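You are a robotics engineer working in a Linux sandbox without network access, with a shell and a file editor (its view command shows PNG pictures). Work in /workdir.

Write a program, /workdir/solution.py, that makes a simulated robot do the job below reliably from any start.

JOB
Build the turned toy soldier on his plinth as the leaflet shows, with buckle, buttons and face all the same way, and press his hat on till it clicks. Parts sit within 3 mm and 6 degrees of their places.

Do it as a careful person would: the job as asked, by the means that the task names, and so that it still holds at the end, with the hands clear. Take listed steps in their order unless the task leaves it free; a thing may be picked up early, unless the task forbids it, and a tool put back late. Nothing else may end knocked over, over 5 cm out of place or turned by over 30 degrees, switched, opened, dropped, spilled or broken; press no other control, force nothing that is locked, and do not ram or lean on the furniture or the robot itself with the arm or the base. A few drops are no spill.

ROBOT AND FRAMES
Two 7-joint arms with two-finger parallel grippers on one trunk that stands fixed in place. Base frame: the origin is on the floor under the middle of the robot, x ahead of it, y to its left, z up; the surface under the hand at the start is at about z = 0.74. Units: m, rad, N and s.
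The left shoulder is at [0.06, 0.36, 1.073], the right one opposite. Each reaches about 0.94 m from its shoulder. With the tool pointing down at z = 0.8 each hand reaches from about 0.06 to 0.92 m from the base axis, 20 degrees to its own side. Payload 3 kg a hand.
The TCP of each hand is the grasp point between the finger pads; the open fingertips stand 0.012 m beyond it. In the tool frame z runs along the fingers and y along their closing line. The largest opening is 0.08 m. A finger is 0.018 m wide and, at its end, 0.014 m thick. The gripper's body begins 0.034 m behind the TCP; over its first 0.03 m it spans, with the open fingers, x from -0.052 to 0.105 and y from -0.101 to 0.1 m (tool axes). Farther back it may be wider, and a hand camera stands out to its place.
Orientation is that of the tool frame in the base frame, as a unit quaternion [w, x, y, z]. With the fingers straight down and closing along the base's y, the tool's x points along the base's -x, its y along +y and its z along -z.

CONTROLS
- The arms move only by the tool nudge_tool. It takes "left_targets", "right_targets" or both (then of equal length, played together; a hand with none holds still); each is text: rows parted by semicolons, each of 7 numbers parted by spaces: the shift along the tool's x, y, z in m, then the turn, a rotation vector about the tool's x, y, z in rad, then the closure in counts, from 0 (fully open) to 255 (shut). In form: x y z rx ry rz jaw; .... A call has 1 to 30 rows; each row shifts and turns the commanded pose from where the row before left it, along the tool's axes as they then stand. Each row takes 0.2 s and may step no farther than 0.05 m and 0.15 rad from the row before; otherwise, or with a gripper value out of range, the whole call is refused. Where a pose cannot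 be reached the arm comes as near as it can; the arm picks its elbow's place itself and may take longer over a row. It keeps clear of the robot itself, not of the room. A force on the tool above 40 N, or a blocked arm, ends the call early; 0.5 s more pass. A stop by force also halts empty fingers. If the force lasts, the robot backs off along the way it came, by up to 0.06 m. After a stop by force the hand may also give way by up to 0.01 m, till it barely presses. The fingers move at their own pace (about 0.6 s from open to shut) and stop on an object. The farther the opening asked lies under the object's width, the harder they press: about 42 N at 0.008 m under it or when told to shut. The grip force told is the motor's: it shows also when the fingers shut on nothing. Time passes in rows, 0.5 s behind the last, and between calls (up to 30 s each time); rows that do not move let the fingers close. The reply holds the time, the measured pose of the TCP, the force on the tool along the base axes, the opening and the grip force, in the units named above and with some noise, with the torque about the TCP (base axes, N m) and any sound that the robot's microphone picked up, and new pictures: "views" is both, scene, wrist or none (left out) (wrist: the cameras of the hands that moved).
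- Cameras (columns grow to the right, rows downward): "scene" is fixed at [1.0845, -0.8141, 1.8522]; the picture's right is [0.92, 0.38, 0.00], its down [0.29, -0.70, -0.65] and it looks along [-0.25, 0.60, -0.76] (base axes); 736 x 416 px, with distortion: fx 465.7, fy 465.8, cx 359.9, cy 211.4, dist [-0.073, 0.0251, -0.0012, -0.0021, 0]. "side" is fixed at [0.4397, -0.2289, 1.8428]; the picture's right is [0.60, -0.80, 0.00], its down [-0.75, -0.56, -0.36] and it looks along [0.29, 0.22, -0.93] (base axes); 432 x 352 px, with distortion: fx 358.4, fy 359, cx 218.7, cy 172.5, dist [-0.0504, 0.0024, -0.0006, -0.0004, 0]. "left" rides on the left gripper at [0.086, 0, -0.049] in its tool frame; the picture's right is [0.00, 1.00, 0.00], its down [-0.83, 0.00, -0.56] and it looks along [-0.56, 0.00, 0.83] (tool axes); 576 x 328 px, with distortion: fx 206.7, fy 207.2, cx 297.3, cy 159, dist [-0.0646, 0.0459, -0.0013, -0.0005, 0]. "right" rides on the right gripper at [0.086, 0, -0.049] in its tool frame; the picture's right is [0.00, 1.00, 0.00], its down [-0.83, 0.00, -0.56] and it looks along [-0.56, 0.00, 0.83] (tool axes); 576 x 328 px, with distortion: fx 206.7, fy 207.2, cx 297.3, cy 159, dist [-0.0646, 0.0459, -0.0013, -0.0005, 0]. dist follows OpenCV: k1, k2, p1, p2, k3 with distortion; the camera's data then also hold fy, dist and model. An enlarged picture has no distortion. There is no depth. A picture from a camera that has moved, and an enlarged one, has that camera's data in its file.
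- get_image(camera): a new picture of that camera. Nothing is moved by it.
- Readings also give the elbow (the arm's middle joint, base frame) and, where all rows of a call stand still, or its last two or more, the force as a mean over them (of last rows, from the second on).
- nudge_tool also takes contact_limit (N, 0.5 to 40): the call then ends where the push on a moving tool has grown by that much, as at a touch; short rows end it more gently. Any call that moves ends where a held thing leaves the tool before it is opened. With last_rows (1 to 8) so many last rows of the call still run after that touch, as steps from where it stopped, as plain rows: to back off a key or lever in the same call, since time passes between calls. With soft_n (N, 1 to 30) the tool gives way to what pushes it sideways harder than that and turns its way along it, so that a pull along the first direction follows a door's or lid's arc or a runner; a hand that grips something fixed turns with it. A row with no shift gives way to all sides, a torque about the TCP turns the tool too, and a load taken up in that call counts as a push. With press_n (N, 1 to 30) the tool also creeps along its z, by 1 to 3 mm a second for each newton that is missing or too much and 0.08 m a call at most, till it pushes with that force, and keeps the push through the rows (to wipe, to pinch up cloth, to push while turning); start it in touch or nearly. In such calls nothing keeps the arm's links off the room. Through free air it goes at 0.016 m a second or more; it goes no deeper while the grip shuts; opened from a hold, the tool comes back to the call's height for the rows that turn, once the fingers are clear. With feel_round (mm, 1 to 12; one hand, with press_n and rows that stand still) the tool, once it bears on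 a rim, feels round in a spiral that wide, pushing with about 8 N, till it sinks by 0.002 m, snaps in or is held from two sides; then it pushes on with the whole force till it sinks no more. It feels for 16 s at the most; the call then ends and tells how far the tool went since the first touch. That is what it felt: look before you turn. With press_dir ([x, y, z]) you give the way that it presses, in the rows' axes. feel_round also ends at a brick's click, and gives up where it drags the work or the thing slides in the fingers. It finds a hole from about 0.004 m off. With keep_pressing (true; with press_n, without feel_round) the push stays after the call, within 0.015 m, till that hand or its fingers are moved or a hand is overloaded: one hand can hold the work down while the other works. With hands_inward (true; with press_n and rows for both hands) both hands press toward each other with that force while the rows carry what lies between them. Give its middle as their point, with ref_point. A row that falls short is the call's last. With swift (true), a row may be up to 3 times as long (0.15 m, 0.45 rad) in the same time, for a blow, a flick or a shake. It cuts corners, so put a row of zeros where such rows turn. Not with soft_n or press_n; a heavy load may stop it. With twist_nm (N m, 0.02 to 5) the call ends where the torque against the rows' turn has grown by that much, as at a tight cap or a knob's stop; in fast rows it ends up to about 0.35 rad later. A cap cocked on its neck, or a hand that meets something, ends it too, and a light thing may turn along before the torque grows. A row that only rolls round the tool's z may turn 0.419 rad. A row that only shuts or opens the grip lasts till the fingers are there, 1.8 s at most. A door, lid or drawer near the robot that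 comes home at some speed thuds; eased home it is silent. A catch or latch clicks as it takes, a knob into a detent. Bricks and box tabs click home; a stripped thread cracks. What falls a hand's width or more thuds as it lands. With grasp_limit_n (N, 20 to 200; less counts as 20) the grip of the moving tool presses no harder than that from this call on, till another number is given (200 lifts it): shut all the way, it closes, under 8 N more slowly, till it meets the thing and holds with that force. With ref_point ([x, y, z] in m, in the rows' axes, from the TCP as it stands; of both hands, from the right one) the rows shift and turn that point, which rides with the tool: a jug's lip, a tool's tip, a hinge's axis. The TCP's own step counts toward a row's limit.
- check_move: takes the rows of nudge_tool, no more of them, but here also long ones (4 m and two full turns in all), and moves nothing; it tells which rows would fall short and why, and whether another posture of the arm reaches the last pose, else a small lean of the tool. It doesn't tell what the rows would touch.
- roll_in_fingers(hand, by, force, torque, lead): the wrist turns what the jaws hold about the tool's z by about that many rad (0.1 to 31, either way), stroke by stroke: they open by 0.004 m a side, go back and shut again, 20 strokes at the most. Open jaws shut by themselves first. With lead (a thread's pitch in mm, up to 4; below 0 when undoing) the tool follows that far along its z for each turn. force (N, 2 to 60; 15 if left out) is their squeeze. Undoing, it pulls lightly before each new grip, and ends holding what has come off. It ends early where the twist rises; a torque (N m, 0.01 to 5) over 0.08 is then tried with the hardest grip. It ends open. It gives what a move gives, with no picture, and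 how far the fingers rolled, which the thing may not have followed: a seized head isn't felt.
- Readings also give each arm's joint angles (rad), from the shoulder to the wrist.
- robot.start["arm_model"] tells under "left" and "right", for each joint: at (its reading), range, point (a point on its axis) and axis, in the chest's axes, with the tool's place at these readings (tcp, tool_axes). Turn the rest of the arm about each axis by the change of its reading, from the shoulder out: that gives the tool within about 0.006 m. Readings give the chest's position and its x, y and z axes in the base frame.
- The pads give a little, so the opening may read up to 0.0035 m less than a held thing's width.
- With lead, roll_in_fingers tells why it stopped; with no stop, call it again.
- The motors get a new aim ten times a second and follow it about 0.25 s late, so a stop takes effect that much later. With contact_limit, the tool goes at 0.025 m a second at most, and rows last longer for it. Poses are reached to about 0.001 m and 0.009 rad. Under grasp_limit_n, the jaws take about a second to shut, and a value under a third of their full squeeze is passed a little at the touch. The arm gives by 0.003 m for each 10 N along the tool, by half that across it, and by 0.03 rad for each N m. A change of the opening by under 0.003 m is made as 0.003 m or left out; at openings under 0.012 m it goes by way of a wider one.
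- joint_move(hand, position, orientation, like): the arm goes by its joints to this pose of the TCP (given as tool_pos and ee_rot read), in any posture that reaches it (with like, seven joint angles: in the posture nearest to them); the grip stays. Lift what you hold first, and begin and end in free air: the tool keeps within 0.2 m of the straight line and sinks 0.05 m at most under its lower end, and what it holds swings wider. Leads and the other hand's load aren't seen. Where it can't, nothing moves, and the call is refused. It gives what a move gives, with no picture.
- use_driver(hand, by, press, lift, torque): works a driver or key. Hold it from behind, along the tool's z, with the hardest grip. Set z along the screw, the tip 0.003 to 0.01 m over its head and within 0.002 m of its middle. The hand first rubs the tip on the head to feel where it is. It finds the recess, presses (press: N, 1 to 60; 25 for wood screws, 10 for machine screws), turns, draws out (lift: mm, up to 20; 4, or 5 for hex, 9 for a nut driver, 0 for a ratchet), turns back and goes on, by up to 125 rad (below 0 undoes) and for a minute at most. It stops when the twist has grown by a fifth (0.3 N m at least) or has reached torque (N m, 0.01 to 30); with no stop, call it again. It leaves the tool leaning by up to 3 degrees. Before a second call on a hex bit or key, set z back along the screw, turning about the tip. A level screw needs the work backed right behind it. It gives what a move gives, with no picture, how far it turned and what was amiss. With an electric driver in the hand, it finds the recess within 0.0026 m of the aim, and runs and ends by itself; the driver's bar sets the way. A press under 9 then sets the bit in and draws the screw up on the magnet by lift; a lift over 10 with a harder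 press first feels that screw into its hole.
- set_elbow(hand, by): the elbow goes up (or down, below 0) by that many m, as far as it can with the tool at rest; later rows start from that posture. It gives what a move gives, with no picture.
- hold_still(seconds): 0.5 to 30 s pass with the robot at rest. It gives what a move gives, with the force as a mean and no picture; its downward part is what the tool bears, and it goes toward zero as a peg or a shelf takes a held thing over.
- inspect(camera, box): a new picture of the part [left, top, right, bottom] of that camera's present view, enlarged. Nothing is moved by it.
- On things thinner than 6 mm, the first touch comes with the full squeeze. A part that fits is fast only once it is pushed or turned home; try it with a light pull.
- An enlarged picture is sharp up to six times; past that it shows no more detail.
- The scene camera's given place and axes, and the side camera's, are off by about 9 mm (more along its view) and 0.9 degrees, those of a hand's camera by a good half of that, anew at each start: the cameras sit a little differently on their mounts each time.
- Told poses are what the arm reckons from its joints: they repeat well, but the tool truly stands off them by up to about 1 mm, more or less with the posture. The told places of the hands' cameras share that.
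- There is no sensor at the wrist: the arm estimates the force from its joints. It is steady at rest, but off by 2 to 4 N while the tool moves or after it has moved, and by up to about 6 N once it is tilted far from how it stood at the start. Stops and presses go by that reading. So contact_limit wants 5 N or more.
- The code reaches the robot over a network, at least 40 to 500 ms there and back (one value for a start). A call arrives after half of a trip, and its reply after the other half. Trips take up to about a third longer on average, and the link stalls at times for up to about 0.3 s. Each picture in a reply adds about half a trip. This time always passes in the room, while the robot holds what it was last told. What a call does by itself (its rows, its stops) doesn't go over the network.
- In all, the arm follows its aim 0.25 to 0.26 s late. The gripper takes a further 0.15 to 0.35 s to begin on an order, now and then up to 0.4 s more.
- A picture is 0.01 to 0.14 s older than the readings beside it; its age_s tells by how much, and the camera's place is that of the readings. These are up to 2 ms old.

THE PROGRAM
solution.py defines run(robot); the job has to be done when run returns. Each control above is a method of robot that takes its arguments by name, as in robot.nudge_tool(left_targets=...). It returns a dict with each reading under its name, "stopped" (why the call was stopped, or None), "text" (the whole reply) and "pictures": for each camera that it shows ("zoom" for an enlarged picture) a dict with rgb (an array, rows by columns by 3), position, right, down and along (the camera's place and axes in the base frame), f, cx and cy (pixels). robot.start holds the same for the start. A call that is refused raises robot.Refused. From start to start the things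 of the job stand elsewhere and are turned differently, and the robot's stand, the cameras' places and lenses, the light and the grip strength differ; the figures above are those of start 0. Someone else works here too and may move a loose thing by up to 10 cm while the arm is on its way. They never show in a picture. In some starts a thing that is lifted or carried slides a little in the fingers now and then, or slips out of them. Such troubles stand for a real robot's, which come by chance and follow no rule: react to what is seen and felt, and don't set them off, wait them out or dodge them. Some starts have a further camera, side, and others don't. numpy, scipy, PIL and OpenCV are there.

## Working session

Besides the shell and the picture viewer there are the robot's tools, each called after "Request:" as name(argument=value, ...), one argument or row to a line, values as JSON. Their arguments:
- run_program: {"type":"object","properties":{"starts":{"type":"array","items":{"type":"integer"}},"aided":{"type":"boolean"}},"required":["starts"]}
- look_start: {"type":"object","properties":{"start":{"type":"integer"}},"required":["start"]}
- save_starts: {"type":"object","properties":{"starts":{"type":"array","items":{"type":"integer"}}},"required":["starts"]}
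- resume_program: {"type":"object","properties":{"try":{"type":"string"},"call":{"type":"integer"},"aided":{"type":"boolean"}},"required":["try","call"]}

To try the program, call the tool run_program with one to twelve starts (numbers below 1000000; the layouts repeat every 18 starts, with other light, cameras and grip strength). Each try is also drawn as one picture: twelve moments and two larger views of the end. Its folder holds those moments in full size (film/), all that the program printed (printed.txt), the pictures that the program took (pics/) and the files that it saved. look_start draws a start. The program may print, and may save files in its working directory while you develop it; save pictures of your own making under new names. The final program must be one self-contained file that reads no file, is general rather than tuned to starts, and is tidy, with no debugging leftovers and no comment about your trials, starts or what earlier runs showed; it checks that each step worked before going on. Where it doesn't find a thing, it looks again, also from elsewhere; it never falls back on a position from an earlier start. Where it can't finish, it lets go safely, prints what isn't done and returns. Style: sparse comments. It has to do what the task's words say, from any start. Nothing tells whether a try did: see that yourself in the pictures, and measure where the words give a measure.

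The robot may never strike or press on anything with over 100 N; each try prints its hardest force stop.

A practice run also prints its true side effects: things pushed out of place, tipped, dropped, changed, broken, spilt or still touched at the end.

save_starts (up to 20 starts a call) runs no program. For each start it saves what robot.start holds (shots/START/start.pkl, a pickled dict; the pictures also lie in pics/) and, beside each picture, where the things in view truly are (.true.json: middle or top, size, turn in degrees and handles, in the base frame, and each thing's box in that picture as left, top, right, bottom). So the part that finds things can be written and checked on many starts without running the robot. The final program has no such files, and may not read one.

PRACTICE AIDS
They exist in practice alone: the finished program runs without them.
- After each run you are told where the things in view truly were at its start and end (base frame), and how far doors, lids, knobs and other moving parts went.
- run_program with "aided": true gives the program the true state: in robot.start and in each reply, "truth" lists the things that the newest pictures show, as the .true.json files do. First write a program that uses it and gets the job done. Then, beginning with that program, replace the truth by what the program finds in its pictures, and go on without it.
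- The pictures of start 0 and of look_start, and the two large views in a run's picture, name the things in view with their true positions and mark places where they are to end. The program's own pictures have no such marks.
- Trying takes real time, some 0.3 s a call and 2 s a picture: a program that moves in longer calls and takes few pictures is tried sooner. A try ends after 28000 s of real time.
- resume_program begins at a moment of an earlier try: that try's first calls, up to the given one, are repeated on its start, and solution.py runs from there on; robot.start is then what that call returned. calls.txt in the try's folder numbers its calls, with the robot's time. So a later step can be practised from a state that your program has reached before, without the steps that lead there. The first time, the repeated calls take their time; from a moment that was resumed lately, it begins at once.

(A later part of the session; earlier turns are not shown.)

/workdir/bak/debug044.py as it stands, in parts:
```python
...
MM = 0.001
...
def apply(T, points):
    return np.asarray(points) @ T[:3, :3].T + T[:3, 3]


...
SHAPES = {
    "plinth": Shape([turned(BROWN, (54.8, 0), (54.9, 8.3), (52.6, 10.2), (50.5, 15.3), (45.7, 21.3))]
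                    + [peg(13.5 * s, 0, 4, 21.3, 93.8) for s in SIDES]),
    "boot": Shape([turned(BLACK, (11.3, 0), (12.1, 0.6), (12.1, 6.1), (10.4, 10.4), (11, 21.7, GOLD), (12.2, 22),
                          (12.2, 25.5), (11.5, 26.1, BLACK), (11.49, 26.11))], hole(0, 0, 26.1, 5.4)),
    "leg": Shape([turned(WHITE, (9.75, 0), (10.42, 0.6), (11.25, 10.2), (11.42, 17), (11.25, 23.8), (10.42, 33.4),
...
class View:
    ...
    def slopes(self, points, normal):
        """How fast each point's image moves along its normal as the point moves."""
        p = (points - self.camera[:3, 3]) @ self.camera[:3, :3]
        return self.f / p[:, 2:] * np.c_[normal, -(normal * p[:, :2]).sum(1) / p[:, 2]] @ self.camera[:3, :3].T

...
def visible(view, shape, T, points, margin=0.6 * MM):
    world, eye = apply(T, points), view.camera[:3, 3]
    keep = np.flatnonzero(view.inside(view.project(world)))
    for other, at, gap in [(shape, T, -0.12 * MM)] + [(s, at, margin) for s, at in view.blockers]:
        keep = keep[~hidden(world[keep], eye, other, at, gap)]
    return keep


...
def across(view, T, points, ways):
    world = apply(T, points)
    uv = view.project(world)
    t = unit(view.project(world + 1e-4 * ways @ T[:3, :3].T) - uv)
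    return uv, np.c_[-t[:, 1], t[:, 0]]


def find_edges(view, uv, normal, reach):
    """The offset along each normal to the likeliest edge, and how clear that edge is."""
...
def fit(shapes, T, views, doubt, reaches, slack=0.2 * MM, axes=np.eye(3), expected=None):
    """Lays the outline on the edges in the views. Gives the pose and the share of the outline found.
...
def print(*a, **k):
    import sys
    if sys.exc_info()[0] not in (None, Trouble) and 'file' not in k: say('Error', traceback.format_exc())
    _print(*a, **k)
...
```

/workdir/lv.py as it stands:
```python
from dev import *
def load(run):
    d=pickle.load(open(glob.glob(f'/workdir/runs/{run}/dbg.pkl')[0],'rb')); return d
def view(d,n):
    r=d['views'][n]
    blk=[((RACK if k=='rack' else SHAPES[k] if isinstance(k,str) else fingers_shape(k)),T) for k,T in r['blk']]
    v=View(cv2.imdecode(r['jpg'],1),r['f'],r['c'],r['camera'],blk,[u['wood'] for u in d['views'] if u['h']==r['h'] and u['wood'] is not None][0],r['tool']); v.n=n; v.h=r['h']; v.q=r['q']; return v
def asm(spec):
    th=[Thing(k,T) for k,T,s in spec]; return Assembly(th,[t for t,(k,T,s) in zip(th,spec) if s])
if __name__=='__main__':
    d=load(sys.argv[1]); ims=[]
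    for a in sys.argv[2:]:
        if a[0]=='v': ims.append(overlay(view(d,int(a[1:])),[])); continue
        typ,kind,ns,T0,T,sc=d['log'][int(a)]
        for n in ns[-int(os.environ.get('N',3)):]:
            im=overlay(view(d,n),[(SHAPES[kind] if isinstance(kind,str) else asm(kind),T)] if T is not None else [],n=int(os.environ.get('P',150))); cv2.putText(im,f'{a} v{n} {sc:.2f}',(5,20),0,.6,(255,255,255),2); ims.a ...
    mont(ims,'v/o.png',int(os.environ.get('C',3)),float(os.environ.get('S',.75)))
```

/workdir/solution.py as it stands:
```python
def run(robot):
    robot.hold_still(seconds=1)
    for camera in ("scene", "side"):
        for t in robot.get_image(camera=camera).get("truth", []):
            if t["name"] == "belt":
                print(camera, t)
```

```bash
cd /workdir; cp bak/debug044.py solution.py; cat > /tmp/a.py <<'E'
from lv import *
d=load('044_start5036')
for idx in (67,75):
    typ,kind,ns,T0,T,sc=d['log'][idx]
    print('entry',idx)
    for n in ns:
        v=view(d,n)
        Tn,sh=fit([SHAPES['belt']],T,[v],[0.001]*3+[0.003]*3,np.array([1,.6,.4,.3])*MM,0.02*MM)
        out=[]
        # buckle front face edges: measure z offset
        for name,y,z in (('buckle top front',-25.7,8.3),('buckle low front',-25.7,0.7)):
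            pts=np.array([(x,y,z) for x in np.linspace(-5,5,21)])*MM
            if len(visible(v,SHAPES['belt'],Tn,pts))<15: continue
            uv,nrm=across(v,Tn,pts,np.tile([1.,0,0],(21,1)))
            off,cl=find_edges(v,uv,nrm,3)
            g=v.slopes(apply(Tn,pts),nrm)@Tn[:3,2]
            out.append(f'{name} z {z+np.median(off/g)*1e3:.2f}')
        for s in (1,-1):
            a=np.linspace(0,2*np.pi,60,endpoint=False)
            r=np.c_[np.cos(a),np.sin(a),0*a]
            pts=(r*3.4+(0,12*s,9))*MM
            uv,nrm=across(v,Tn,pts,np.c_[-np.sin(a),np.cos(a),0*a])
            off,cl=find_edges(v,uv,nrm,3)
            g=(v.slopes(apply(Tn,pts),nrm)*(r@Tn[:3,:3].T)).sum(1)
            out.append(f'hole r {3.4+np.mean(off/g)*1e3:.2f}')
        print(' ',n,f'{sh:.2f}',out)
E
python3 - < /tmp/a.py
```

```text
entry 67
  77 0.76 ['buckle top front z 8.14', 'buckle low front z 0.41', 'hole r 3.41', 'hole r 3.44']
  78 0.85 ['buckle top front z 8.50', 'hole r 3.37', 'hole r 3.36']
  79 0.84 ['buckle top front z 8.26', 'buckle low front z 0.67', 'hole r 3.36', 'hole r 3.37']
entry 75
  95 0.78 ['buckle top front z 8.48', 'buckle low front z 0.62', 'hole r 3.36', 'hole r 3.40']
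  96 0.83 ['buckle top front z 8.36', 'hole r 3.37', 'hole r 3.36']
  97 0.82 ['buckle top front z 8.49', 'buckle low front z 0.66', 'hole r 3.32', 'hole r 3.36']
```

```bash
cd /workdir; cat mk.sh; ./mk.sh final; wc solution.py; python3 -c "
import solution; print('imports ok')"; awk 'length>130' solution.py | wc -l; grep -n "open(\|pickle\|print(\|truth\|start " solution.py; grep -n "#" solution.py | cut -c1-170; sed -n 1,30p solution.py
```

```text
#!/bin/bash
cd /workdir; for f in src/*.py; do cat $f; echo; echo; done > solution.py; [ "$1" = final ] || cat dbg.py >> solution.py; python3 -m py_compile solution.py
  2189  13875 110597 solution.py
imports ok
0
1024:        start = robot.start
1648:        if T is start or share > min(0.6, 0.9 * usual):
1650:        start = T
1653:        guess = Thing(held.kind, start @ pose(R=rot_z(spin * DEG)))
1976:        """Tries to start the load on its pegs or in its hole, aiming by so much along and across the fingers."""
2164:                print(f"Looking again: {trouble}")
2175:        print("The hands could not be taken clear.")
2183:        print("The hat did not click.")
2185:        print("The face may not look the way of buckle and buttons.")
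2187:        print("Not built in:", ", ".join(step.kind for step in STEPS[job.done:]))
18:# ---------------------------------------------------------------- poses
89:# ---------------------------------------------------------------- shapes
217:# ---------------------------------------------------------------- the toy and its surroundings
219:# A part's frame has its origin in the middle of its underside; the soldier faces along -y.
263:    fold: int  # in how many turns about its axis it looks the same; 0 for all
264:    bands: list  # from and to which height the fingers may take it, and its width there; the first is for building
265:    steady: float = 0  # the tilt from which it surely falls back upright; all tilts are in degrees
266:    tilts: tuple = (0,)  # as it is laid out
324:# The straight edges of a finger that its camera sees, from the pad's face, in mm.
330:# For each paint, beside the table's wood: coolness, pinkness and log brightness, then their spreads.
337:# ---------------------------------------------------------------- pictures
577:# ---------------------------------------------------------------- the arms' geometry
627:# ---------------------------------------------------------------- what is in the way
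764:# ---------------------------------------------------------------- finding things
995:# ---------------------------------------------------------------- one arm, its hand and its camera
1053:    # ---- straight moves
1115:    # ---- moves by the joints
1246:    # ---- pictures
1313:# ---------------------------------------------------------------- choosing a grip
1382:        self.dip = 1.1 * CLEARANCE * taking  # to take a flat part deeply, the fingertips may graze what it lies on
1446:    take: np.ndarray  # the tool in the frame of the thing as it lies
1447:    grip: np.ndarray  # the tool in the frame of the thing once it is held
1618:# ---------------------------------------------------------------- the job
1700:        if step.kind == "head":  # the play of the pegs lets the shoulders stand a little askew to the buckle
1712:    # ---- looking over the table
1813:    # ---- taking a part
1901:    # ---- setting a part down
1936:    # ---- building a part in
2053:    # ---- turning the face to the front
2094:    # ---- the steps
"""Builds the toy soldier: finds each part with the hand cameras, sets it on its pegs, and looks whether it sits."""
import contextlib
import itertools
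import re
from dataclasses import dataclass
from functools import cached_property, lru_cache, partial

import cv2
import numpy as np
from scipy.sparse.csgraph import dijkstra
from scipy.spatial.transform import Rotation

MM = 0.001
DEG = np.pi / 180
UP = np.array([0.0, 0.0, 1.0])


# ---------------------------------------------------------------- poses

def unit(v):
    return v / np.maximum(np.linalg.norm(v, axis=-1, keepdims=True), 1e-12)


def rot(vec):
    return Rotation.from_rotvec(vec).as_matrix()


def rotvec(R):
    return Rotation.from_matrix(R).as_rotvec()
```

```bash
cd /workdir; cat src/f_hand.py
```

```text
# ---------------------------------------------------------------- one arm, its hand and its camera

class Trouble(Exception):
    """A step did not work out and may be tried anew."""


def shortest_way(postures, tolls, clear):
    """The shortest chain of clear ways from the first posture to the second, or None."""
    length, checked = np.abs(postures[:, None] - postures).max(-1) + tolls + tolls[:, None], set()
    for _ in range(400):
        cost, onward = dijkstra(length, indices=1, return_predecessors=True)
        if np.isinf(cost[0]):
            break
        way = [0]
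        while way[-1] != 1:
            way.append(onward[way[-1]])
        for a, b in sorted(set(zip(way, way[1:])) - checked):
            if not clear(postures[a], postures[b]):
                length[a, b] = length[b, a] = np.inf
                break
            checked.add((a, b))
        else:
            return postures[way[1:]]
    return None


class Hand:
    def __init__(self, robot, name, room):
        self.robot, self.name, self.room = robot, name, room
        start = robot.start
        self.chain = Chain(start["arm_model"][name], pose(start["chest position"], np.array(start["chest axes"]).T))
        self.side = 1 if name == "left" else -1
        self.lens = start["pictures"][name]
        self.mount, self.wood, self.offset = MOUNT, None, np.zeros(3)
        self.jaw, self.opening, self.load, self.held, self.snapped = 0, WIDEST, None, 0.0, False
        self.partner, self.refused = np.zeros((0, 4)), []
        self.differences = np.diag([0.15, 0.15, 0.5, 0.5, 0.5, 0, 0])
        self.rng = np.random.default_rng(0)
        self.note(start)
        self.aim = self.tcp

    def note(self, reply):
        w, x, y, z = reply[self.name + "_ee_rot"]
        self.told = pose(reply[self.name + "_tool_pos"], Rotation.from_quat([x, y, z, w]).as_matrix())
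        self.q = np.array(reply[self.name + "_joint angles"])
        self.width = reply[self.name + "_width"]
        self.settled, self.parked = False, False
        self.snapped |= bool(re.search(r"heard:.*(snap|click)", reply["text"]))
        if self.load and "left the tool" in (reply["stopped"] or ""):
            self.load = None
            raise Trouble("the part has slipped out of the fingers")
        return reply["stopped"]

    @property
    def tcp(self):
        """The tool's pose as the camera's readings have it."""
        return shifted(self.told, self.offset)

    # ---- straight moves

    def glide(self, *goals, step=0.02, **options):
        """Moves straight through the goals; returns why it was stopped, if it was."""
        rows, at = [], self.aim
        for goal in goals:
            turn = rotvec(at[:3, :3].T @ goal[:3, :3])
            shift = goal[:3, 3] - at[:3, 3]
            n = max(1, int(np.ceil(max(np.linalg.norm(shift) / step, np.linalg.norm(turn) / 0.08))))
            for _ in range(n):
                rows.append(np.r_[at[:3, :3].T @ shift / n, turn / n])
                at = at @ pose(rows[-1][:3], rot(rows[-1][3:]))
        for k in range(0, len(rows), 30):
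            text = "; ".join(" ".join(f"{v:.6f}" for v in row) + f" {self.jaw}" for row in rows[k:k + 30])
            stopped = self.note(self.robot.nudge_tool(**{self.name + "_targets": text}, **options))
            if stopped:
                self.aim = self.tcp
                return stopped
        self.aim = at
        return None

    def move(self, *goals, **options):
        stopped = self.glide(*goals, **options)
        if stopped:
            raise Trouble(stopped)

    def home_in(self, goal, point=np.zeros(3)):
        """Moves on till the point of the tool truly stands where the goal has it."""
        self.move(goal, step=0.008)
        for _ in range(3):
            miss = apply(goal, point) - apply(self.tcp, point)
            if np.linalg.norm(miss) < 0.6 * MM or np.linalg.norm(miss) > 0.005:
                break
            self.move(shifted(self.aim, 0.7 * miss))

    def open_to(self, width, **options):
        before, self.jaw = self.jaw, int(np.clip(round(255 * (1 - width / WIDEST)), 0, 255))
        if self.jaw != before:
            self.glide(self.aim, **options)

    def back_off(self):
        self.move(backed(self.aim, 0.012), step=0.003)
        self.move(backed(self.aim, 0.038), step=0.01)

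    def withdraw(self):
        """Backs out of a tight place after a mishap, and finds out whether the load is still there."""
        self.settled = False
        self.settle()
        self.aim = self.tcp
        if self.width < 0.6 * self.held:
            self.load = None
        if not self.load and self.width < self.opening:
            self.open_to(self.opening)
        for _ in range(3):
            if not self.free(self.q[None])[0]:
                self.glide(shifted(self.aim, 0.03 * UP) if self.load else backed(self.aim, 0.025), step=0.004)

    def settle(self):
        if not self.settled:
            self.note(self.robot.hold_still(seconds=0.5))
            self.settled = True

    # ---- moves by the joints

    def postures(self, targets, tries=10, travel=0.15):
        """The best clear posture for each target, and its cost (infinite if there is none)."""
        chain, n = self.chain, len(targets)
        seeds = np.tile(self.q, (n, tries, 1))
        seeds[:, 1:] = self.rng.uniform((-0.9, 0, -1.2, 1.0, -2.6, 0, -3.4), (0.9, 1, 1.2, 2.2, 2.6, 1.3, 1.8),
                                        (n, tries - 1, 7))
        seeds[:, 1:4, :6] = (0.3, 0.6, 0.0, 1.6, 0.0, 0.8)
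        seeds[:, 1:4, 6] = (0.5, -1.3, -3.0)
        q, reached = chain.solve(np.repeat(targets, tries, 0), seeds.reshape(-1, 7))
        cost = np.full(len(q), np.inf)
        if reached.any():
            cost[reached] = self.posture_cost(q[reached]) + travel * np.abs(q[reached] - self.q).max(1)
        q, cost = q.reshape(n, tries, 7), cost.reshape(n, tries)
        best = cost.argmin(1)
        return q[np.arange(n), best], cost[np.arange(n), best]

    def arm_gap(self, q):
        """How far the arm's links stay from the room, the parked arm and refused postures; and the tool's poses."""
        balls, T = arm_balls(self.chain, q)
        gap = (self.room.gap(balls[:, :-3, :3], far=0.15) - balls[:, :-3, 3]).min(1)
        apart = np.linalg.norm(balls[:, :, None, :3] - self.partner[:, :3], axis=-1) - balls[:, :, None, 3] - self.partner[:, 3]
        for posture in self.refused:
            gap = np.minimum(gap, 0.04 * np.abs(q - posture).max(1))
        return np.minimum(gap, apart.min((1, 2), initial=1.0)), T

    def posture_cost(self, q):
        gap = self.arm_gap(q)[0]
        room = np.minimum(q - self.chain.low, self.chain.high - q)
        cost = (np.maximum(0.35 - room, 0) ** 2).sum(1) * 12 + 3 * np.maximum(0.95 - q[:, 3], 0) ** 2
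        cost += 0.25 * q[:, 2] ** 2 + 0.05 * q[:, 4] ** 2 + 20 * np.maximum(0.05 - gap, 0)
        return np.where(gap > 0.008, cost, np.inf)

    def body(self, dense=True):
        points = [PALM_POINTS[dense], finger_points(self.width, dense)]
        if self.load:
            points.append(apply(self.load.T, self.load.shape.spots[::5 if dense else 30, :3]))
        return np.concatenate(points)

    def way_clear(self, a, b, wary=False):
        """Whether the way between two postures is clear, or at least no tighter than near its ends.

        A wary way also keeps the load well over the table."""
        travelled = np.linspace(0, np.abs(b - a).max(), int(np.abs(b - a).max() / 0.04) + 2)
        arm, T = self.arm_gap(np.linspace(a, b, len(travelled)))
        inside = within(self.room.top, T[:, :3, 3]) if wary else np.zeros(1)
        if inside.min() < min(inside[0], inside[-1], 0.1) - 0.015:
            return False
        for dense in (False, True):
            gap = np.minimum(arm + 0.01, self.room.gap(spread(T, self.body(dense))).min(1))
            wanted = np.minimum(gap[0] + 0.05 * travelled, gap[-1] + 0.05 * travelled[::-1]) - 0.002
            if (gap < np.minimum(wanted, 0.022) - (0 if dense else 0.02)).any():
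                return False
        return True

    def waypoints(self, ends):
        """Free postures above both ends of a way and between them, and some scattered about those."""
        frames, raised = self.chain.forward(ends)[0], []
        for rise, back, T in itertools.product((0.04, 0.08, 0.14, 0.2, 0.28), (0.0, 0.5, 1.0), frames):
            raised.append(shifted(T, rise * (UP + back * unit((self.chain.shoulder - T[:3, 3]) * [1, 1, 0]))))
        q, reached = self.chain.solve(np.array(raised), np.tile(ends, (15, 1)))
        between = np.tile(np.linspace(*ends, 6)[1:-1], (4, 1))
        frames = self.chain.forward(between)[0]
        line = np.linspace(*self.chain.forward(ends)[0][:, :3, 3], 6)[1:-1]
        frames[:, :3, 3] = np.concatenate([line + rise * UP for rise in (0.03, 0.08, 0.14, 0.22)])
        between, found = self.chain.solve(frames, between)
        scattered = np.linspace(*ends, 60)[self.rng.permutation(60)] + self.rng.normal((0, -0.3, 0, 0, 0, 0, 0), 0.25, (60, 7))
        q = np.r_[q[reached], between[found], np.clip(scattered, self.chain.low + 0.15, self.chain.high - 0.15)]
        x, _, z = self.chain.forward(q)[0][:, :3, 3].T
        return q[self.free(q, 0.008) & (q[:, 3] > ELBOW_STRAIGHTEST) & (x > 0.25) & (z > TABLE)][:55]

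    def route(self, goal):
        """Postures to pass through on a clear way to the goal posture."""
        if self.way_clear(self.q, goal, bool(self.load)):
            return [goal]
        ends = np.array([self.q, goal])
        for wary in (True, False, False)[not self.load:]:
            stops = np.r_[ends, self.waypoints(ends)]
            places = self.chain.forward(stops)[0][:, :3, 3]
            rise = np.maximum(places[:, 2] - places[:2, 2].max(), 0)
            inside = within(self.room.top, places) if wary else np.zeros(len(stops))
            good = (rise < 0.32) & (inside > min(*inside[:2], 0.1) - 0.015)
            way = shortest_way(stops[good], 0.15 + 4 * rise[good], partial(self.way_clear, wary=wary))
            if way is not None:
                return way
        raise Trouble(f"no clear way for the {self.name} arm")

    def free(self, q, spare=0.0):
        arm, T = self.arm_gap(q)
        return (arm > 0.01) & (self.room.gap(spread(T, self.body())).min(1) > 0.012 + spare)

    def swing_to(self, goal, frame=None):
        """Goes by the joints, in halves where the way is long, bowed or refused; tells whether it got there."""
        frames = self.chain.forward(np.linspace(self.q, goal, 9))[0]
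        way, span = frames[:, :3, 3], np.abs(goal - self.q).max()
        bow = np.linalg.norm(way - np.linspace(way[0], way[-1], 9), axis=1).max()
        if span < 1.6 and bow < 0.1 and way[:, 2].min() > way[::8, 2].min() - 0.03:
            aim = frames[-1] if frame is None else frame
            x, y, z, w = Rotation.from_matrix(aim[:3, :3]).as_quat().tolist()
            try:
                stopped = self.note(self.robot.joint_move(hand=self.name, position=(aim[:3, 3] - self.offset).tolist(),
                                                          orientation=[w, x, y, z], like=goal.tolist()))
            except self.robot.Refused:
                if span < 0.5:
                    self.refused.append(goal)
                    return False
            else:
                self.aim = self.tcp if stopped else aim
                if stopped:
                    raise Trouble(stopped)
                return frame is not None or np.abs(goal - self.q).max() < 0.2
        return self.swing_to((self.q + goal) / 2) and self.swing_to(goal, frame)

    def travel(self, target, near=None):
        for _ in range(5):
            q, reached = (None, [False]) if near is None else self.chain.solve(target[None], near[None], margin=0.02)
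            if not reached[0] or any(np.abs(q - posture).max() < 0.1 for posture in self.refused):
                q, cost = self.postures(target[None], 24)
                if np.isinf(cost[0]):
                    break
            *stops, goal = self.route(q[0])
            if all(self.swing_to(stop) for stop in stops) and self.swing_to(goal, target):
                return
        raise Trouble(f"out of the {self.name} arm's reach")

    def park(self):
        if not self.parked:
            self.travel(pose((0.37, 0.34 * self.side, 1.07), DOWN))
            self.parked = True

    # ---- pictures

    def pixel(self, point):
        """Where a point lies in the camera's whole picture, and how far off it is."""
        x, y, z = apply(inv(self.tcp @ self.mount), point)
        r2 = min((x * x + y * y) / z ** 2, 1.5)
        gain = (1 + self.lens["dist"][0] * r2 + self.lens["dist"][1] * r2 ** 2) * self.lens["f"] / z
        return np.array([self.lens["cx"] + gain * x, self.lens["cy"] + gain * y]), z

    def snap(self, point, radius, skip=()):
        """An enlarged picture of the ball of that radius round the point."""
        self.settle()
        centre, depth = self.pixel(point)
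        size = np.array(self.lens["rgb"].shape[1::-1]) - 1
        half = size / 2 / np.clip(size[1] / 2 / (self.lens["f"] * radius / max(depth, 0.02)), 1, 6)
        centre = np.clip(centre, half, size - half)
        return self.picture([*(centre - half), *(centre + half)], skip)

    def tool_behind(self, camera):
        """The tool's pose from the camera's told pose, which may be set forward along its view.

        The two readings differ by one step fixed in the room and one fixed in the camera; all pictures so far tell them apart."""
        tool = camera @ inv(MOUNT)
        self.differences = np.r_[self.differences, np.c_[np.eye(3), camera[:3, :3], tool[:3, 3] - self.told[:3, 3]]]
        forward = np.linalg.lstsq(self.differences[:, :6], self.differences[:, 6], rcond=None)[0][5]
        return shifted(tool, -forward * camera[:3, 2])

    def picture(self, window=None, skip=()):
        self.settle()
        window = window or [0, 0, *(np.array(self.lens["rgb"].shape[1::-1]) - 1)]
        shot = self.robot.inspect(camera=self.name, box=[int(round(v)) for v in window])["pictures"]["zoom"]
        tool = self.tool_behind(pose(shot["position"], squared(np.c_[shot["right"], shot["down"], shot["along"]])))
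        self.aim = shifted(self.aim, tool[:3, 3] - self.tcp[:3, 3])
        self.offset = tool[:3, 3] - self.told[:3, 3]
        blockers = [(fingers_shape(round(self.width / MM)), tool)] + self.room.blockers(skip)
        if self.load and self.load not in skip:
            blockers.append((self.load.shape, tool @ self.load.T))
        return View(shot["rgb"], shot["f"], (shot["cx"], shot["cy"]), tool @ self.mount, blockers, self.wood, tool)

    def viewpoint(self, point, distance, yaw, lean):
        """The tool's pose for a look at the point along a line that leans from the vertical."""
        R = rot_z(yaw) @ rot_y(CAMERA_PITCH - lean) @ DOWN
        sight = rot_z(yaw) @ [np.sin(lean), 0, -np.cos(lean)]
        return pose(point - distance * sight - R @ self.mount[:3, 3], R)

    def look_at(self, thing, earlier, leans=(12, 35, 52), front=False, skip=()):
        """Goes where the thing, or its front, shows well and from a new side, and takes a picture of it."""
        point, size = thing.middle, thing.shape.size
        tools = np.array([self.viewpoint(point, distance + size, yaw * DEG, lean * DEG) for distance in (0.135, 0.19)
                          for lean in leans for yaw in range(0, 360, 30)])
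        eyes = (tools @ self.mount)[:, :3, 3]
        q, cost = self.postures(tools, 5)
        cost += 8 * np.linalg.norm(eyes - point, axis=1) + 2 * abs(unit(eyes - point)[:, 2] - 0.78)
        cost += 3 * (1 + unit(eyes - point) @ thing.T[:3, 1]) * front
        if earlier:
            apart = np.arccos(np.clip(unit(eyes - point) @ unit(np.array([v.camera[:3, 3] for v in earlier]) - point).T, -1, 1))
            cost += 3 * np.maximum(1.1 - apart.min(1), 0)
        probes = apply(thing.T, thing.shape.corners[::len(thing.shape.corners) // 20])
        for k in np.argsort(cost)[:20]:
            covered = [hidden(probes, eyes[k], shape, T, 0.0) for shape, T in self.room.blockers([thing])]
            cost[k] += 4 * np.any(covered, axis=0).mean() - 100 if self.free(q[k][None])[0] else np.inf
        if cost.min() > 0:
            raise Trouble(f"no place to look at the {thing.kind} from")
        self.travel(tools[cost.argmin()], q[cost.argmin()])
        return self.snap(point, size + 0.012, [thing, *skip])
```

Request:
run_program(
  starts=[138,139,140,141,142,143,144,145,146,147],
)

```text
start 138: the program ran to its end; ended at 1161 s after 827 calls; force stops 0; side effects: none; picture: runs/046_start138/film.png
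truly, at the start (base frame, m): dowelled plinth middle [0.637, 0.05, 0.787], turned 178.0 degrees; boot middle [0.77, 0.279, 0.762], turned 28.0 degrees; trouser leg middle [0.823, 0.504, 0.757], turned 168.0 degrees; boot middle [0.74, 0.424, 0.762], turned 109.0 degrees; trouser leg middle [0.719, 0.338, 0.766], turned -70.0 degrees; coat skirt middle [0.612, 0.316, 0.765], turned -85.0 degrees; belt middle [0.613, 0.504, 0.744], turned -90.0 degrees; buttoned chest middle [0.867, 0.223, 0.774], turned -169.0 degrees; shoulder yoke middle [0.73, 0.519, 0.751], turned -41.0 degrees; arm middle [0.918, -0.326, 0.749], turned -24.0 degrees; arm middle [0.89, -0.238, 0.754], turned 46.0 degrees; painted head middle [0.626, -0.124, 0.774], turned -139.0 degrees; hat brim middle [0.665, -0.293, 0.759], turned -90.0 degrees; plume middle [0.841, -0.328, 0.768], turned -120.0 degrees; tall hat middle [0.771, -0.364, 0.757], turned -157.0 degrees; soldier body board middle [0.762, 0.341, 0.744], turned -92.0 degrees
truly, at the end (base frame, m): dowelled plinth middle [0.638, 0.051, 0.787], turned 179.0 degrees; boot middle [0.652, 0.051, 0.775], turned -171.0 degrees; trouser leg middle [0.625, 0.051, 0.805], turned 111.0 degrees; boot middle [0.625, 0.051, 0.775], turned 8.0 degrees; trouser leg middle [0.652, 0.051, 0.805], turned -127.0 degrees; coat skirt middle [0.639, 0.051, 0.841], turned -2.0 degrees; belt middle [0.639, 0.051, 0.844], turned -2.0 degrees; buttoned chest middle [0.639, 0.051, 0.874], turned -2.0 degrees; shoulder yoke middle [0.639, 0.051, 0.902], turned -3.0 degrees; arm middle [0.675, 0.049, 0.876], turned -169.0 degrees; arm middle [0.603, 0.053, 0.876], turned 1.0 degrees; painted head middle [0.639, 0.051, 0.925], turned -3.0 degrees; hat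 brim middle [0.639, 0.051, 0.936], turned -77.0 degrees; plume middle [0.639, 0.051, 0.98], turned -108.0 degrees; tall hat middle [0.639, 0.051, 0.956], turned -142.0 degrees

start 139: the program ran to its end; ended at 1451 s after 815 calls; force stops 0; side effects: none; picture: runs/046_start139/film.png
truly, at the start (base frame, m): dowelled plinth middle [0.743, -0.012, 0.787], turned 180.0 degrees; boot middle [0.654, 0.134, 0.762], turned -139.0 degrees; trouser leg middle [0.714, 0.405, 0.751], turned -179.0 degrees; boot middle [0.767, 0.404, 0.753], turned 12.0 degrees; trouser leg middle [0.647, 0.228, 0.766], turned 149.0 degrees; coat skirt middle [0.576, 0.216, 0.759], turned 86.0 degrees; belt middle [0.629, 0.396, 0.75], turned -121.0 degrees; buttoned chest middle [0.799, 0.194, 0.774], turned -132.0 degrees; shoulder yoke middle [0.865, 0.303, 0.76], turned -16.0 degrees; arm middle [0.917, -0.27, 0.749], turned 76.0 degrees; arm middle [0.867, -0.156, 0.749], turned 87.0 degrees; painted head middle [0.568, -0.2, 0.765], turned 83.0 degrees; hat brim middle [0.665, -0.393, 0.759], turned -90.0 degrees; plume middle [0.669, -0.322, 0.768], turned 33.0 degrees; tall hat middle [0.759, -0.416, 0.766], turned 143.0 degrees; soldier body board middle [0.74, 0.253, 0.744], turned -90.0 degrees
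truly, at the end (base frame, m): dowelled plinth middle [0.742, -0.011, 0.787], turned -180.0 degrees; boot middle [0.755, -0.011, 0.775], turned -97.0 degrees; trouser leg middle [0.728, -0.011, 0.805], turned 50.0 degrees; boot middle [0.728, -0.011, 0.775], turned -102.0 degrees; trouser leg middle [0.755, -0.011, 0.805], turned 106.0 degrees; coat skirt middle [0.742, -0.011, 0.841], turned -180.0 degrees; belt middle [0.742, -0.011, 0.844], turned 0.0 degrees; buttoned chest middle [0.742, -0.011, 0.874], turned 0.0 degrees; shoulder yoke middle [0.742, -0.011, 0.902], turned 0.0 degrees; arm middle [0.778, -0.011, 0.876], turned 98.0 degrees; arm middle [0.705, -0.011, 0.876], turned -165.0 degrees; painted head middle [0.741, -0.011, 0.925], turned 0.0 degrees; hat brim middle [0.742, -0.011, 0.936], turned -98.0 degrees; plume middle [0.741, -0.011, 0.98], turned 33.0 degrees; tall hat middle [0.741, -0.011, 0.956], turned 157.0 degrees

start 140: the program ran to its end; ended at 1305 s after 854 calls; force stops 0; side effects: none; picture: runs/046_start140/film.png
truly, at the start (base frame, m): dowelled plinth middle [0.703, 0.0, 0.787], turned -109.0 degrees; boot middle [0.612, 0.113, 0.753], turned 117.0 degrees; trouser leg middle [0.66, 0.363, 0.766], turned -84.0 degrees; boot middle [0.632, 0.286, 0.762], turned 171.0 degrees; trouser leg middle [0.726, 0.392, 0.766], turned -116.0 degrees; coat skirt middle [0.73, 0.131, 0.765], turned 112.0 degrees; belt middle [0.699, 0.264, 0.753], turned 33.0 degrees; buttoned chest middle [0.867, 0.188, 0.774], turned -80.0 degrees; shoulder yoke middle [0.858, 0.291, 0.76], turned 30.0 degrees; arm middle [0.844, -0.193, 0.757], turned 80.0 degrees; arm middle [0.923, -0.423, 0.752], turned 75.0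 degrees; painted head middle [0.57, -0.163, 0.765], turned 152.0 degrees; hat brim middle [0.675, -0.393, 0.759], turned -94.0 degrees; plume middle [0.757, -0.368, 0.768], turned -131.0 degrees; tall hat middle [0.7, -0.322, 0.766], turned 168.0 degrees; soldier head board middle [0.756, -0.314, 0.758], turned -94.0 degrees
truly, at the end (base frame, m): dowelled plinth middle [0.703, -0.001, 0.787], turned -109.0 degrees; boot middle [0.699, -0.014, 0.775], turned 80.0 degrees; trouser leg middle [0.699, -0.014, 0.805], turned -88.0 degrees; boot middle [0.708, 0.012, 0.775], turned -98.0 degrees; trouser leg middle [0.708, 0.012, 0.805], turned 154.0 degrees; coat skirt middle [0.704, -0.001, 0.841], turned 71.0 degrees; belt middle [0.704, 0.0, 0.844], turned -110.0 degrees; buttoned chest middle [0.704, 0.0, 0.874], turned -110.0 degrees; shoulder yoke middle [0.704, -0.001, 0.902], turned 71.0 degrees; arm middle [0.692, -0.035, 0.876], turned -135.0 degrees; arm middle [0.715, 0.034, 0.876], turned -171.0 degrees; painted head middle [0.704, -0.001, 0.925], turned -109.0 degrees; hat brim middle [0.705, -0.001, 0.936], turned -81.0 degrees; plume middle [0.704, -0.001, 0.98], turned -134.0 degrees; tall hat middle [0.704, -0.001, 0.956], turned -152.0 degrees

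start 141: the program ran to its end; ended at 1453 s after 839 calls; force stops 0; side effects: none; picture: runs/046_start141/film.png
truly, at the start (base frame, m): dowelled plinth middle [0.719, 0.031, 0.787], turned 142.0 degrees; boot middle [0.712, 0.263, 0.762], turned 133.0 degrees; trouser leg middle [0.662, 0.447, 0.751], turned -173.0 degrees; boot middle [0.645, 0.281, 0.762], turned -61.0 degrees; trouser leg middle [0.792, 0.285, 0.766], turned -143.0 degrees; coat skirt middle [0.753, 0.183, 0.768], turned 74.0 degrees; belt middle [0.74, 0.378, 0.753], turned 94.0 degrees; buttoned chest middle [0.838, 0.184, 0.774], turned 98.0 degrees; shoulder yoke middle [0.616, 0.422, 0.76], turned 87.0 degrees; arm middle [0.885, -0.352, 0.758], turned 173.0 degrees; arm middle [0.8, -0.172, 0.758], turned 97.0 degrees; painted head middle [0.567, -0.116, 0.765], turned 45.0 degrees; hat brim middle [0.681, -0.362, 0.759], turned -92.0 degrees; plume middle [0.808, -0.362, 0.768], turned 107.0 degrees; tall hat middle [0.754, -0.395, 0.766], turned -175.0 degrees; soldier head board middle [0.758, -0.279, 0.758], turned -92.0 degrees
truly, at the end (base frame, m): dowelled plinth middle [0.718, 0.031, 0.787], turned 141.0 degrees; boot middle [0.728, 0.022, 0.775], turned -143.0 degrees; trouser leg middle [0.707, 0.039, 0.805], turned -87.0 degrees; boot middle [0.707, 0.039, 0.775], turned 54.0 degrees; trouser leg middle [0.728, 0.022, 0.805], turned 148.0 degrees; coat skirt middle [0.718, 0.03, 0.841], turned -39.0 degrees; belt middle [0.718, 0.03, 0.844], turned -38.0 degrees; buttoned chest middle [0.718, 0.031, 0.874], turned -38.0 degrees; shoulder yoke middle [0.718, 0.031, 0.902], turned -37.0 degrees; arm middle [0.689, 0.053, 0.876], turned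 60.0 degrees; arm middle [0.747, 0.009, 0.876], turned -156.0 degrees; painted head middle [0.719, 0.031, 0.925], turned -37.0 degrees; hat brim middle [0.719, 0.031, 0.936], turned -97.0 degrees; plume middle [0.719, 0.032, 0.98], turned 147.0 degrees; tall hat middle [0.719, 0.031, 0.956], turned -138.0 degrees
Looking again: the head has moved

start 142: the program ran to its end; ended at 1716 s after 920 calls; force stops 0; side effects: none; picture: runs/046_start142/film.png
truly, at the start (base frame, m): dowelled plinth middle [0.722, -0.023, 0.787], turned 171.0 degrees; boot middle [0.601, 0.12, 0.753], turned -23.0 degrees; trouser leg middle [0.615, 0.348, 0.766], turned 119.0 degrees; boot middle [0.617, 0.306, 0.762], turned 176.0 degrees; trouser leg middle [0.791, 0.318, 0.766], turned -77.0 degrees; coat skirt middle [0.695, 0.202, 0.768], turned -146.0 degrees; belt middle [0.728, 0.403, 0.749], turned 132.0 degrees; buttoned chest middle [0.835, 0.11, 0.771], turned -129.0 degrees; shoulder yoke middle [0.859, 0.385, 0.759], turned -104.0 degrees; arm middle [0.894, -0.169, 0.754], turned -175.0 degrees; arm middle [0.898, -0.358, 0.753], turned -128.0 degrees; painted head middle [0.575, -0.325, 0.765], turned -2.0 degrees; hat brim middle [0.672, -0.388, 0.759], turned -93.0 degrees; plume middle [0.842, -0.432, 0.768], turned -23.0 degrees; tall hat middle [0.836, -0.345, 0.766], turned 151.0 degrees; soldier body board middle [0.728, 0.256, 0.744], turned -92.0 degrees
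truly, at the end (base frame, m): dowelled plinth middle [0.72, -0.024, 0.787], turned 170.0 degrees; boot middle [0.733, -0.026, 0.775], turned 31.0 degrees; trouser leg middle [0.707, -0.021, 0.805], turned 73.0 degrees; boot middle [0.707, -0.022, 0.775], turned 42.0 degrees; trouser leg middle [0.734, -0.026, 0.805], turned -82.0 degrees; coat skirt middle [0.72, -0.024, 0.841], turned 170.0 degrees; belt middle [0.721, -0.024, 0.844], turned -10.0 degrees; buttoned chest middle [0.72, -0.023, 0.874], turned -10.0 degrees; shoulder yoke middle [0.721, -0.023, 0.902], turned 169.0 degrees; arm middle [0.757, -0.03, 0.876], turned -118.0 degrees; arm middle [0.685, -0.016, 0.876], turned 83.0 degrees; painted head middle [0.72, -0.023, 0.925], turned -10.0 degrees; hat brim middle [0.72, -0.023, 0.936], turned -87.0 degrees; plume middle [0.72, -0.023, 0.98], turned 12.0 degrees; tall hat middle [0.72, -0.023, 0.956], turned -146.0 degrees
Looking again: the part has slipped out of the fingers

start 143: the program ran to its end; ended at 1151 s after 783 calls; force stops 0; side effects: none; picture: runs/046_start143/film.png
truly, at the start (base frame, m): dowelled plinth middle [0.715, 0.008, 0.787], turned 101.0 degrees; boot middle [0.58, 0.307, 0.753], turned 98.0 degrees; trouser leg middle [0.842, 0.505, 0.757], turned -32.0 degrees; boot middle [0.72, 0.445, 0.762], turned -128.0 degrees; trouser leg middle [0.828, 0.416, 0.766], turned -92.0 degrees; coat skirt middle [0.741, 0.294, 0.768], turned 55.0 degrees; belt middle [0.645, 0.497, 0.749], turned -152.0 degrees; buttoned chest middle [0.83, 0.246, 0.774], turned -141.0 degrees; shoulder yoke middle [0.861, 0.364, 0.76], turned 5.0 degrees; arm middle [0.809, -0.168, 0.758], turned -31.0 degrees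; arm middle [0.819, -0.109, 0.758], turned -78.0 degrees; painted head middle [0.577, -0.328, 0.765], turned -128.0 degrees; hat brim middle [0.682, -0.321, 0.759], turned -88.0 degrees; plume middle [0.721, -0.256, 0.768], turned 166.0 degrees; tall hat middle [0.791, -0.357, 0.766], turned -117.0 degrees; soldier head board middle [0.754, -0.234, 0.758], turned -88.0 degrees
truly, at the end (base frame, m): dowelled plinth middle [0.715, 0.007, 0.787], turned 101.0 degrees; boot middle [0.717, -0.007, 0.775], turned 17.0 degrees; trouser leg middle [0.712, 0.02, 0.805], turned -170.0 degrees; boot middle [0.712, 0.021, 0.775], turned 34.0 degrees; trouser leg middle [0.717, -0.006, 0.805], turned -69.0 degrees; coat skirt middle [0.715, 0.007, 0.841], turned 101.0 degrees; belt middle [0.716, 0.007, 0.844], turned -79.0 degrees; buttoned chest middle [0.715, 0.007, 0.874], turned -79.0 degrees; shoulder yoke middle [0.716, 0.007, 0.902], turned -79.0 degrees; arm middle [0.709, 0.042, 0.876], turned -167.0 degrees; arm middle [0.723, -0.029, 0.876], turned -146.0 degrees; painted head middle [0.716, 0.007, 0.925], turned -79.0 degrees; hat brim middle [0.716, 0.006, 0.936], turned -72.0 degrees; plume middle [0.716, 0.007, 0.98], turned -137.0 degrees; tall hat middle [0.716, 0.007, 0.956], turned -59.0 degrees

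start 144: the program ran to its end; ended at 1250 s after 840 calls; force stops 0; side effects: none; picture: runs/046_start144/film.png
truly, at the start (base frame, m): dowelled plinth middle [0.694, 0.064, 0.787], turned 148.0 degrees; boot middle [0.618, 0.276, 0.762], turned -117.0 degrees; trouser leg middle [0.615, 0.342, 0.766], turned 70.0 degrees; boot middle [0.633, 0.473, 0.753], turned 121.0 degrees; trouser leg middle [0.82, 0.458, 0.751], turned 0.0 degrees; coat skirt middle [0.747, 0.203, 0.768], turned -88.0 degrees; belt middle [0.759, 0.39, 0.753], turned -120.0 degrees; buttoned chest middle [0.889, 0.418, 0.77], turned 75.0 degrees; shoulder yoke middle [0.734, 0.46, 0.751], turned -169.0 degrees; arm middle [0.895, -0.366, 0.749], turned 145.0 degrees; arm middle [0.795, -0.172, 0.758], turned -146.0 degrees; painted head middle [0.652, -0.212, 0.774], turned 152.0 degrees; hat brim middle [0.657, -0.343, 0.759], turned -93.0 degrees; plume middle [0.82, -0.3, 0.768], turned 102.0 degrees; tall hat middle [0.757, -0.383, 0.766], turned 172.0 degrees; soldier head board middle [0.736, -0.261, 0.758], turned -93.0 degrees
truly, at the end (base frame, m): dowelled plinth middle [0.694, 0.063, 0.787], turned 148.0 degrees; boot middle [0.706, 0.056, 0.775], turned -149.0 degrees; trouser leg middle [0.706, 0.057, 0.805], turned 94.0 degrees; boot middle [0.683, 0.07, 0.775], turned -122.0 degrees; trouser leg middle [0.683, 0.07, 0.805], turned -174.0 degrees; coat skirt middle [0.695, 0.063, 0.841], turned 148.0 degrees; belt middle [0.695, 0.063, 0.844], turned -32.0 degrees; buttoned chest middle [0.694, 0.063, 0.874], turned -32.0 degrees; shoulder yoke middle [0.695, 0.063, 0.902], turned 149.0 degrees; arm middle [0.663, 0.082, 0.876],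 turned -132.0 degrees; arm middle [0.726, 0.045, 0.876], turned -145.0 degrees; painted head middle [0.694, 0.063, 0.925], turned -32.0 degrees; hat brim middle [0.694, 0.064, 0.936], turned -70.0 degrees; plume middle [0.694, 0.064, 0.98], turned 177.0 degrees; tall hat middle [0.694, 0.063, 0.956], turned -156.0 degrees

start 145: the program ran to its end; ended at 1393 s after 843 calls; force stops 0; side effects: none; picture: runs/046_start145/film.png
truly, at the start (base frame, m): dowelled plinth middle [0.744, -0.025, 0.787], turned -84.0 degrees; boot middle [0.582, 0.156, 0.762], turned -99.0 degrees; trouser leg middle [0.736, 0.334, 0.766], turned 140.0 degrees; boot middle [0.644, 0.244, 0.762], turned -95.0 degrees; trouser leg middle [0.671, 0.41, 0.751], turned 178.0 degrees; coat skirt middle [0.72, 0.191, 0.768], turned -83.0 degrees; belt middle [0.83, 0.404, 0.744], turned -110.0 degrees; buttoned chest middle [0.91, 0.269, 0.765], turned -32.0 degrees; shoulder yoke middle [0.743, 0.262, 0.76], turned 5.0 degrees; arm middle [0.92, -0.285, 0.748], turned -138.0 degrees; arm middle [0.942, -0.425, 0.748], turned -169.0 degrees; painted head middle [0.647, -0.251, 0.774], turned -57.0 degrees; hat brim middle [0.665, -0.393, 0.759], turned -90.0 degrees; plume middle [0.818, -0.466, 0.759], turned 93.0 degrees; tall hat middle [0.761, -0.429, 0.766], turned -41.0 degrees; soldier body board middle [0.721, 0.261, 0.744], turned -95.0 degrees
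truly, at the end (base frame, m): dowelled plinth middle [0.744, -0.026, 0.787], turned -85.0 degrees; boot middle [0.745, -0.039, 0.775], turned 177.0 degrees; trouser leg middle [0.745, -0.04, 0.805], turned 146.0 degrees; boot middle [0.743, -0.012, 0.775], turned -65.0 degrees; trouser leg middle [0.743, -0.012, 0.805], turned -166.0 degrees; coat skirt middle [0.744, -0.026, 0.841], turned -85.0 degrees; belt middle [0.745, -0.026, 0.844], turned -85.0 degrees; buttoned chest middle [0.745, -0.026, 0.874], turned -85.0 degrees; shoulder yoke middle [0.745, -0.027, 0.902], turned 94.0 degrees; arm middle [0.742, 0.01, 0.876], turned 38.0 degrees; arm middle [0.748, -0.063, 0.876], turned -56.0 degrees; painted head middle [0.745, -0.027, 0.925], turned -86.0 degrees; hat brim middle [0.745, -0.026, 0.936], turned -19.0 degrees; plume middle [0.745, -0.027, 0.98], turned 98.0 degrees; tall hat middle [0.745, -0.027, 0.956], turned 39.0 degrees

start 146: the program ran to its end; ended at 1861 s after 1191 calls; force stops 0; side effects: none; picture: runs/046_start146/film.png
truly, at the start (base frame, m): dowelled plinth middle [0.724, -0.02, 0.787], turned -90.0 degrees; boot middle [0.641, 0.154, 0.762], turned -63.0 degrees; trouser leg middle [0.767, 0.341, 0.766], turned 116.0 degrees; boot middle [0.637, 0.235, 0.762], turned 149.0 degrees; trouser leg middle [0.638, 0.421, 0.757], turned -114.0 degrees; coat skirt middle [0.727, 0.163, 0.768], turned -87.0 degrees; belt middle [0.758, 0.273, 0.753], turned -115.0 degrees; buttoned chest middle [0.904, 0.244, 0.765], turned -95.0 degrees; shoulder yoke middle [0.855, 0.354, 0.76], turned -163.0 degrees; arm middle [0.93, -0.306, 0.748], turned -122.0 degrees; arm middle [0.857, -0.184, 0.755],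 turned -167.0 degrees; painted head middle [0.611, -0.177, 0.774], turned -41.0 degrees; hat brim middle [0.665, -0.393, 0.759], turned -90.0 degrees; plume middle [0.753, -0.327, 0.768], turned 81.0 degrees; tall hat middle [0.777, -0.377, 0.766], turned -114.0 degrees; soldier body board middle [0.74, 0.253, 0.744], turned -90.0 degrees
truly, at the end (base frame, m): dowelled plinth middle [0.724, -0.019, 0.787], turned -91.0 degrees; boot middle [0.724, -0.033, 0.775], turned -107.0 degrees; trouser leg middle [0.724, -0.033, 0.805], turned 126.0 degrees; boot middle [0.725, -0.006, 0.775], turned -158.0 degrees; trouser leg middle [0.725, -0.005, 0.805], turned -130.0 degrees; coat skirt middle [0.725, -0.019, 0.841], turned -91.0 degrees; belt middle [0.725, -0.019, 0.844], turned -91.0 degrees; buttoned chest middle [0.725, -0.019, 0.874], turned -91.0 degrees; shoulder yoke middle [0.685, 0.039, 0.759], turned -131.0 degrees; arm middle [0.728, 0.051, 0.752], turned 51.0 degrees; arm middle [0.669, 0.005, 0.765], turned -115.0 degrees; painted head middle [0.667, 0.054, 0.759], turned -130.0 degrees; hat brim middle [0.91, 0.094, 0.742], turned -99.0 degrees; plume middle [0.753, -0.327, 0.768], turned 81.0 degrees; tall hat middle [0.777, -0.377, 0.766], turned -114.0 degrees
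Looking again: the plinth is not where it was
Looking again: the part has slipped out of the fingers
Looking again: the plinth is not where it was
Looking again: the plinth is not where it was
Looking again: the plinth is not where it was
Looking again: the part has slipped out of the fingers
Looking again: no way to take the brim
Looking again: no way to take the brim
Looking again: no way to take the brim
Looking again: no way to take the brim
Looking again: no way to take the brim
Looking again: no way to take the brim
Looking again: no way to take the brim
Looking again: no way to take the brim
Not built in: brim, hat, plume

start 147: the program ran to its end; ended at 1217 s after 831 calls; force stops 0; side effects: none; picture: runs/046_start147/film.png
truly, at the start (base frame, m): dowelled plinth middle [0.732, -0.019, 0.787], turned -50.0 degrees; boot middle [0.606, 0.31, 0.762], turned -165.0 degrees; trouser leg middle [0.846, 0.258, 0.766], turned 65.0 degrees; boot middle [0.59, 0.39, 0.751], turned -98.0 degrees; trouser leg middle [0.864, 0.418, 0.751], turned -15.0 degrees; coat skirt middle [0.593, 0.1, 0.759], turned -123.0 degrees; belt middle [0.743, 0.396, 0.753], turned 110.0 degrees; buttoned chest middle [0.79, 0.163, 0.774], turned 57.0 degrees; shoulder yoke middle [0.8, 0.332, 0.76], turned -104.0 degrees; arm middle [0.869, -0.293, 0.757], turned 6.0 degrees; arm middle [0.904, -0.195, 0.748], turned -156.0 degrees; painted head middle [0.574, -0.361, 0.765], turned -40.0 degrees; hat brim middle [0.665, -0.393, 0.759], turned -90.0 degrees; plume middle [0.789, -0.321, 0.768], turned 169.0 degrees; tall hat middle [0.843, -0.426, 0.766], turned 23.0 degrees; soldier body board middle [0.73, 0.295, 0.744], turned -106.0 degrees
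truly, at the end (base frame, m): dowelled plinth middle [0.731, -0.02, 0.787], turned -51.0 degrees; boot middle [0.74, -0.03, 0.775], turned -133.0 degrees; trouser leg middle [0.739, -0.03, 0.805], turned 76.0 degrees; boot middle [0.723, -0.009, 0.775], turned 151.0 degrees; trouser leg middle [0.722, -0.01, 0.805], turned 31.0 degrees; coat skirt middle [0.731, -0.02, 0.841], turned 129.0 degrees; belt middle [0.731, -0.02, 0.844], turned -51.0 degrees; buttoned chest middle [0.731, -0.02, 0.874], turned -52.0 degrees; shoulder yoke middle [0.731, -0.02, 0.902], turned -53.0 degrees; arm middle [0.709, 0.009, 0.876], turned 23.0 degrees; arm middle [0.753, -0.048, 0.876], turned 42.0 degrees; painted head middle [0.731, -0.02, 0.925], turned -53.0 degrees; hat brim middle [0.731, -0.02, 0.936], turned -15.0 degrees; plume middle [0.731, -0.02, 0.98], turned -139.0 degrees; tall hat middle [0.731, -0.02, 0.956], turned 77.0 degrees
```

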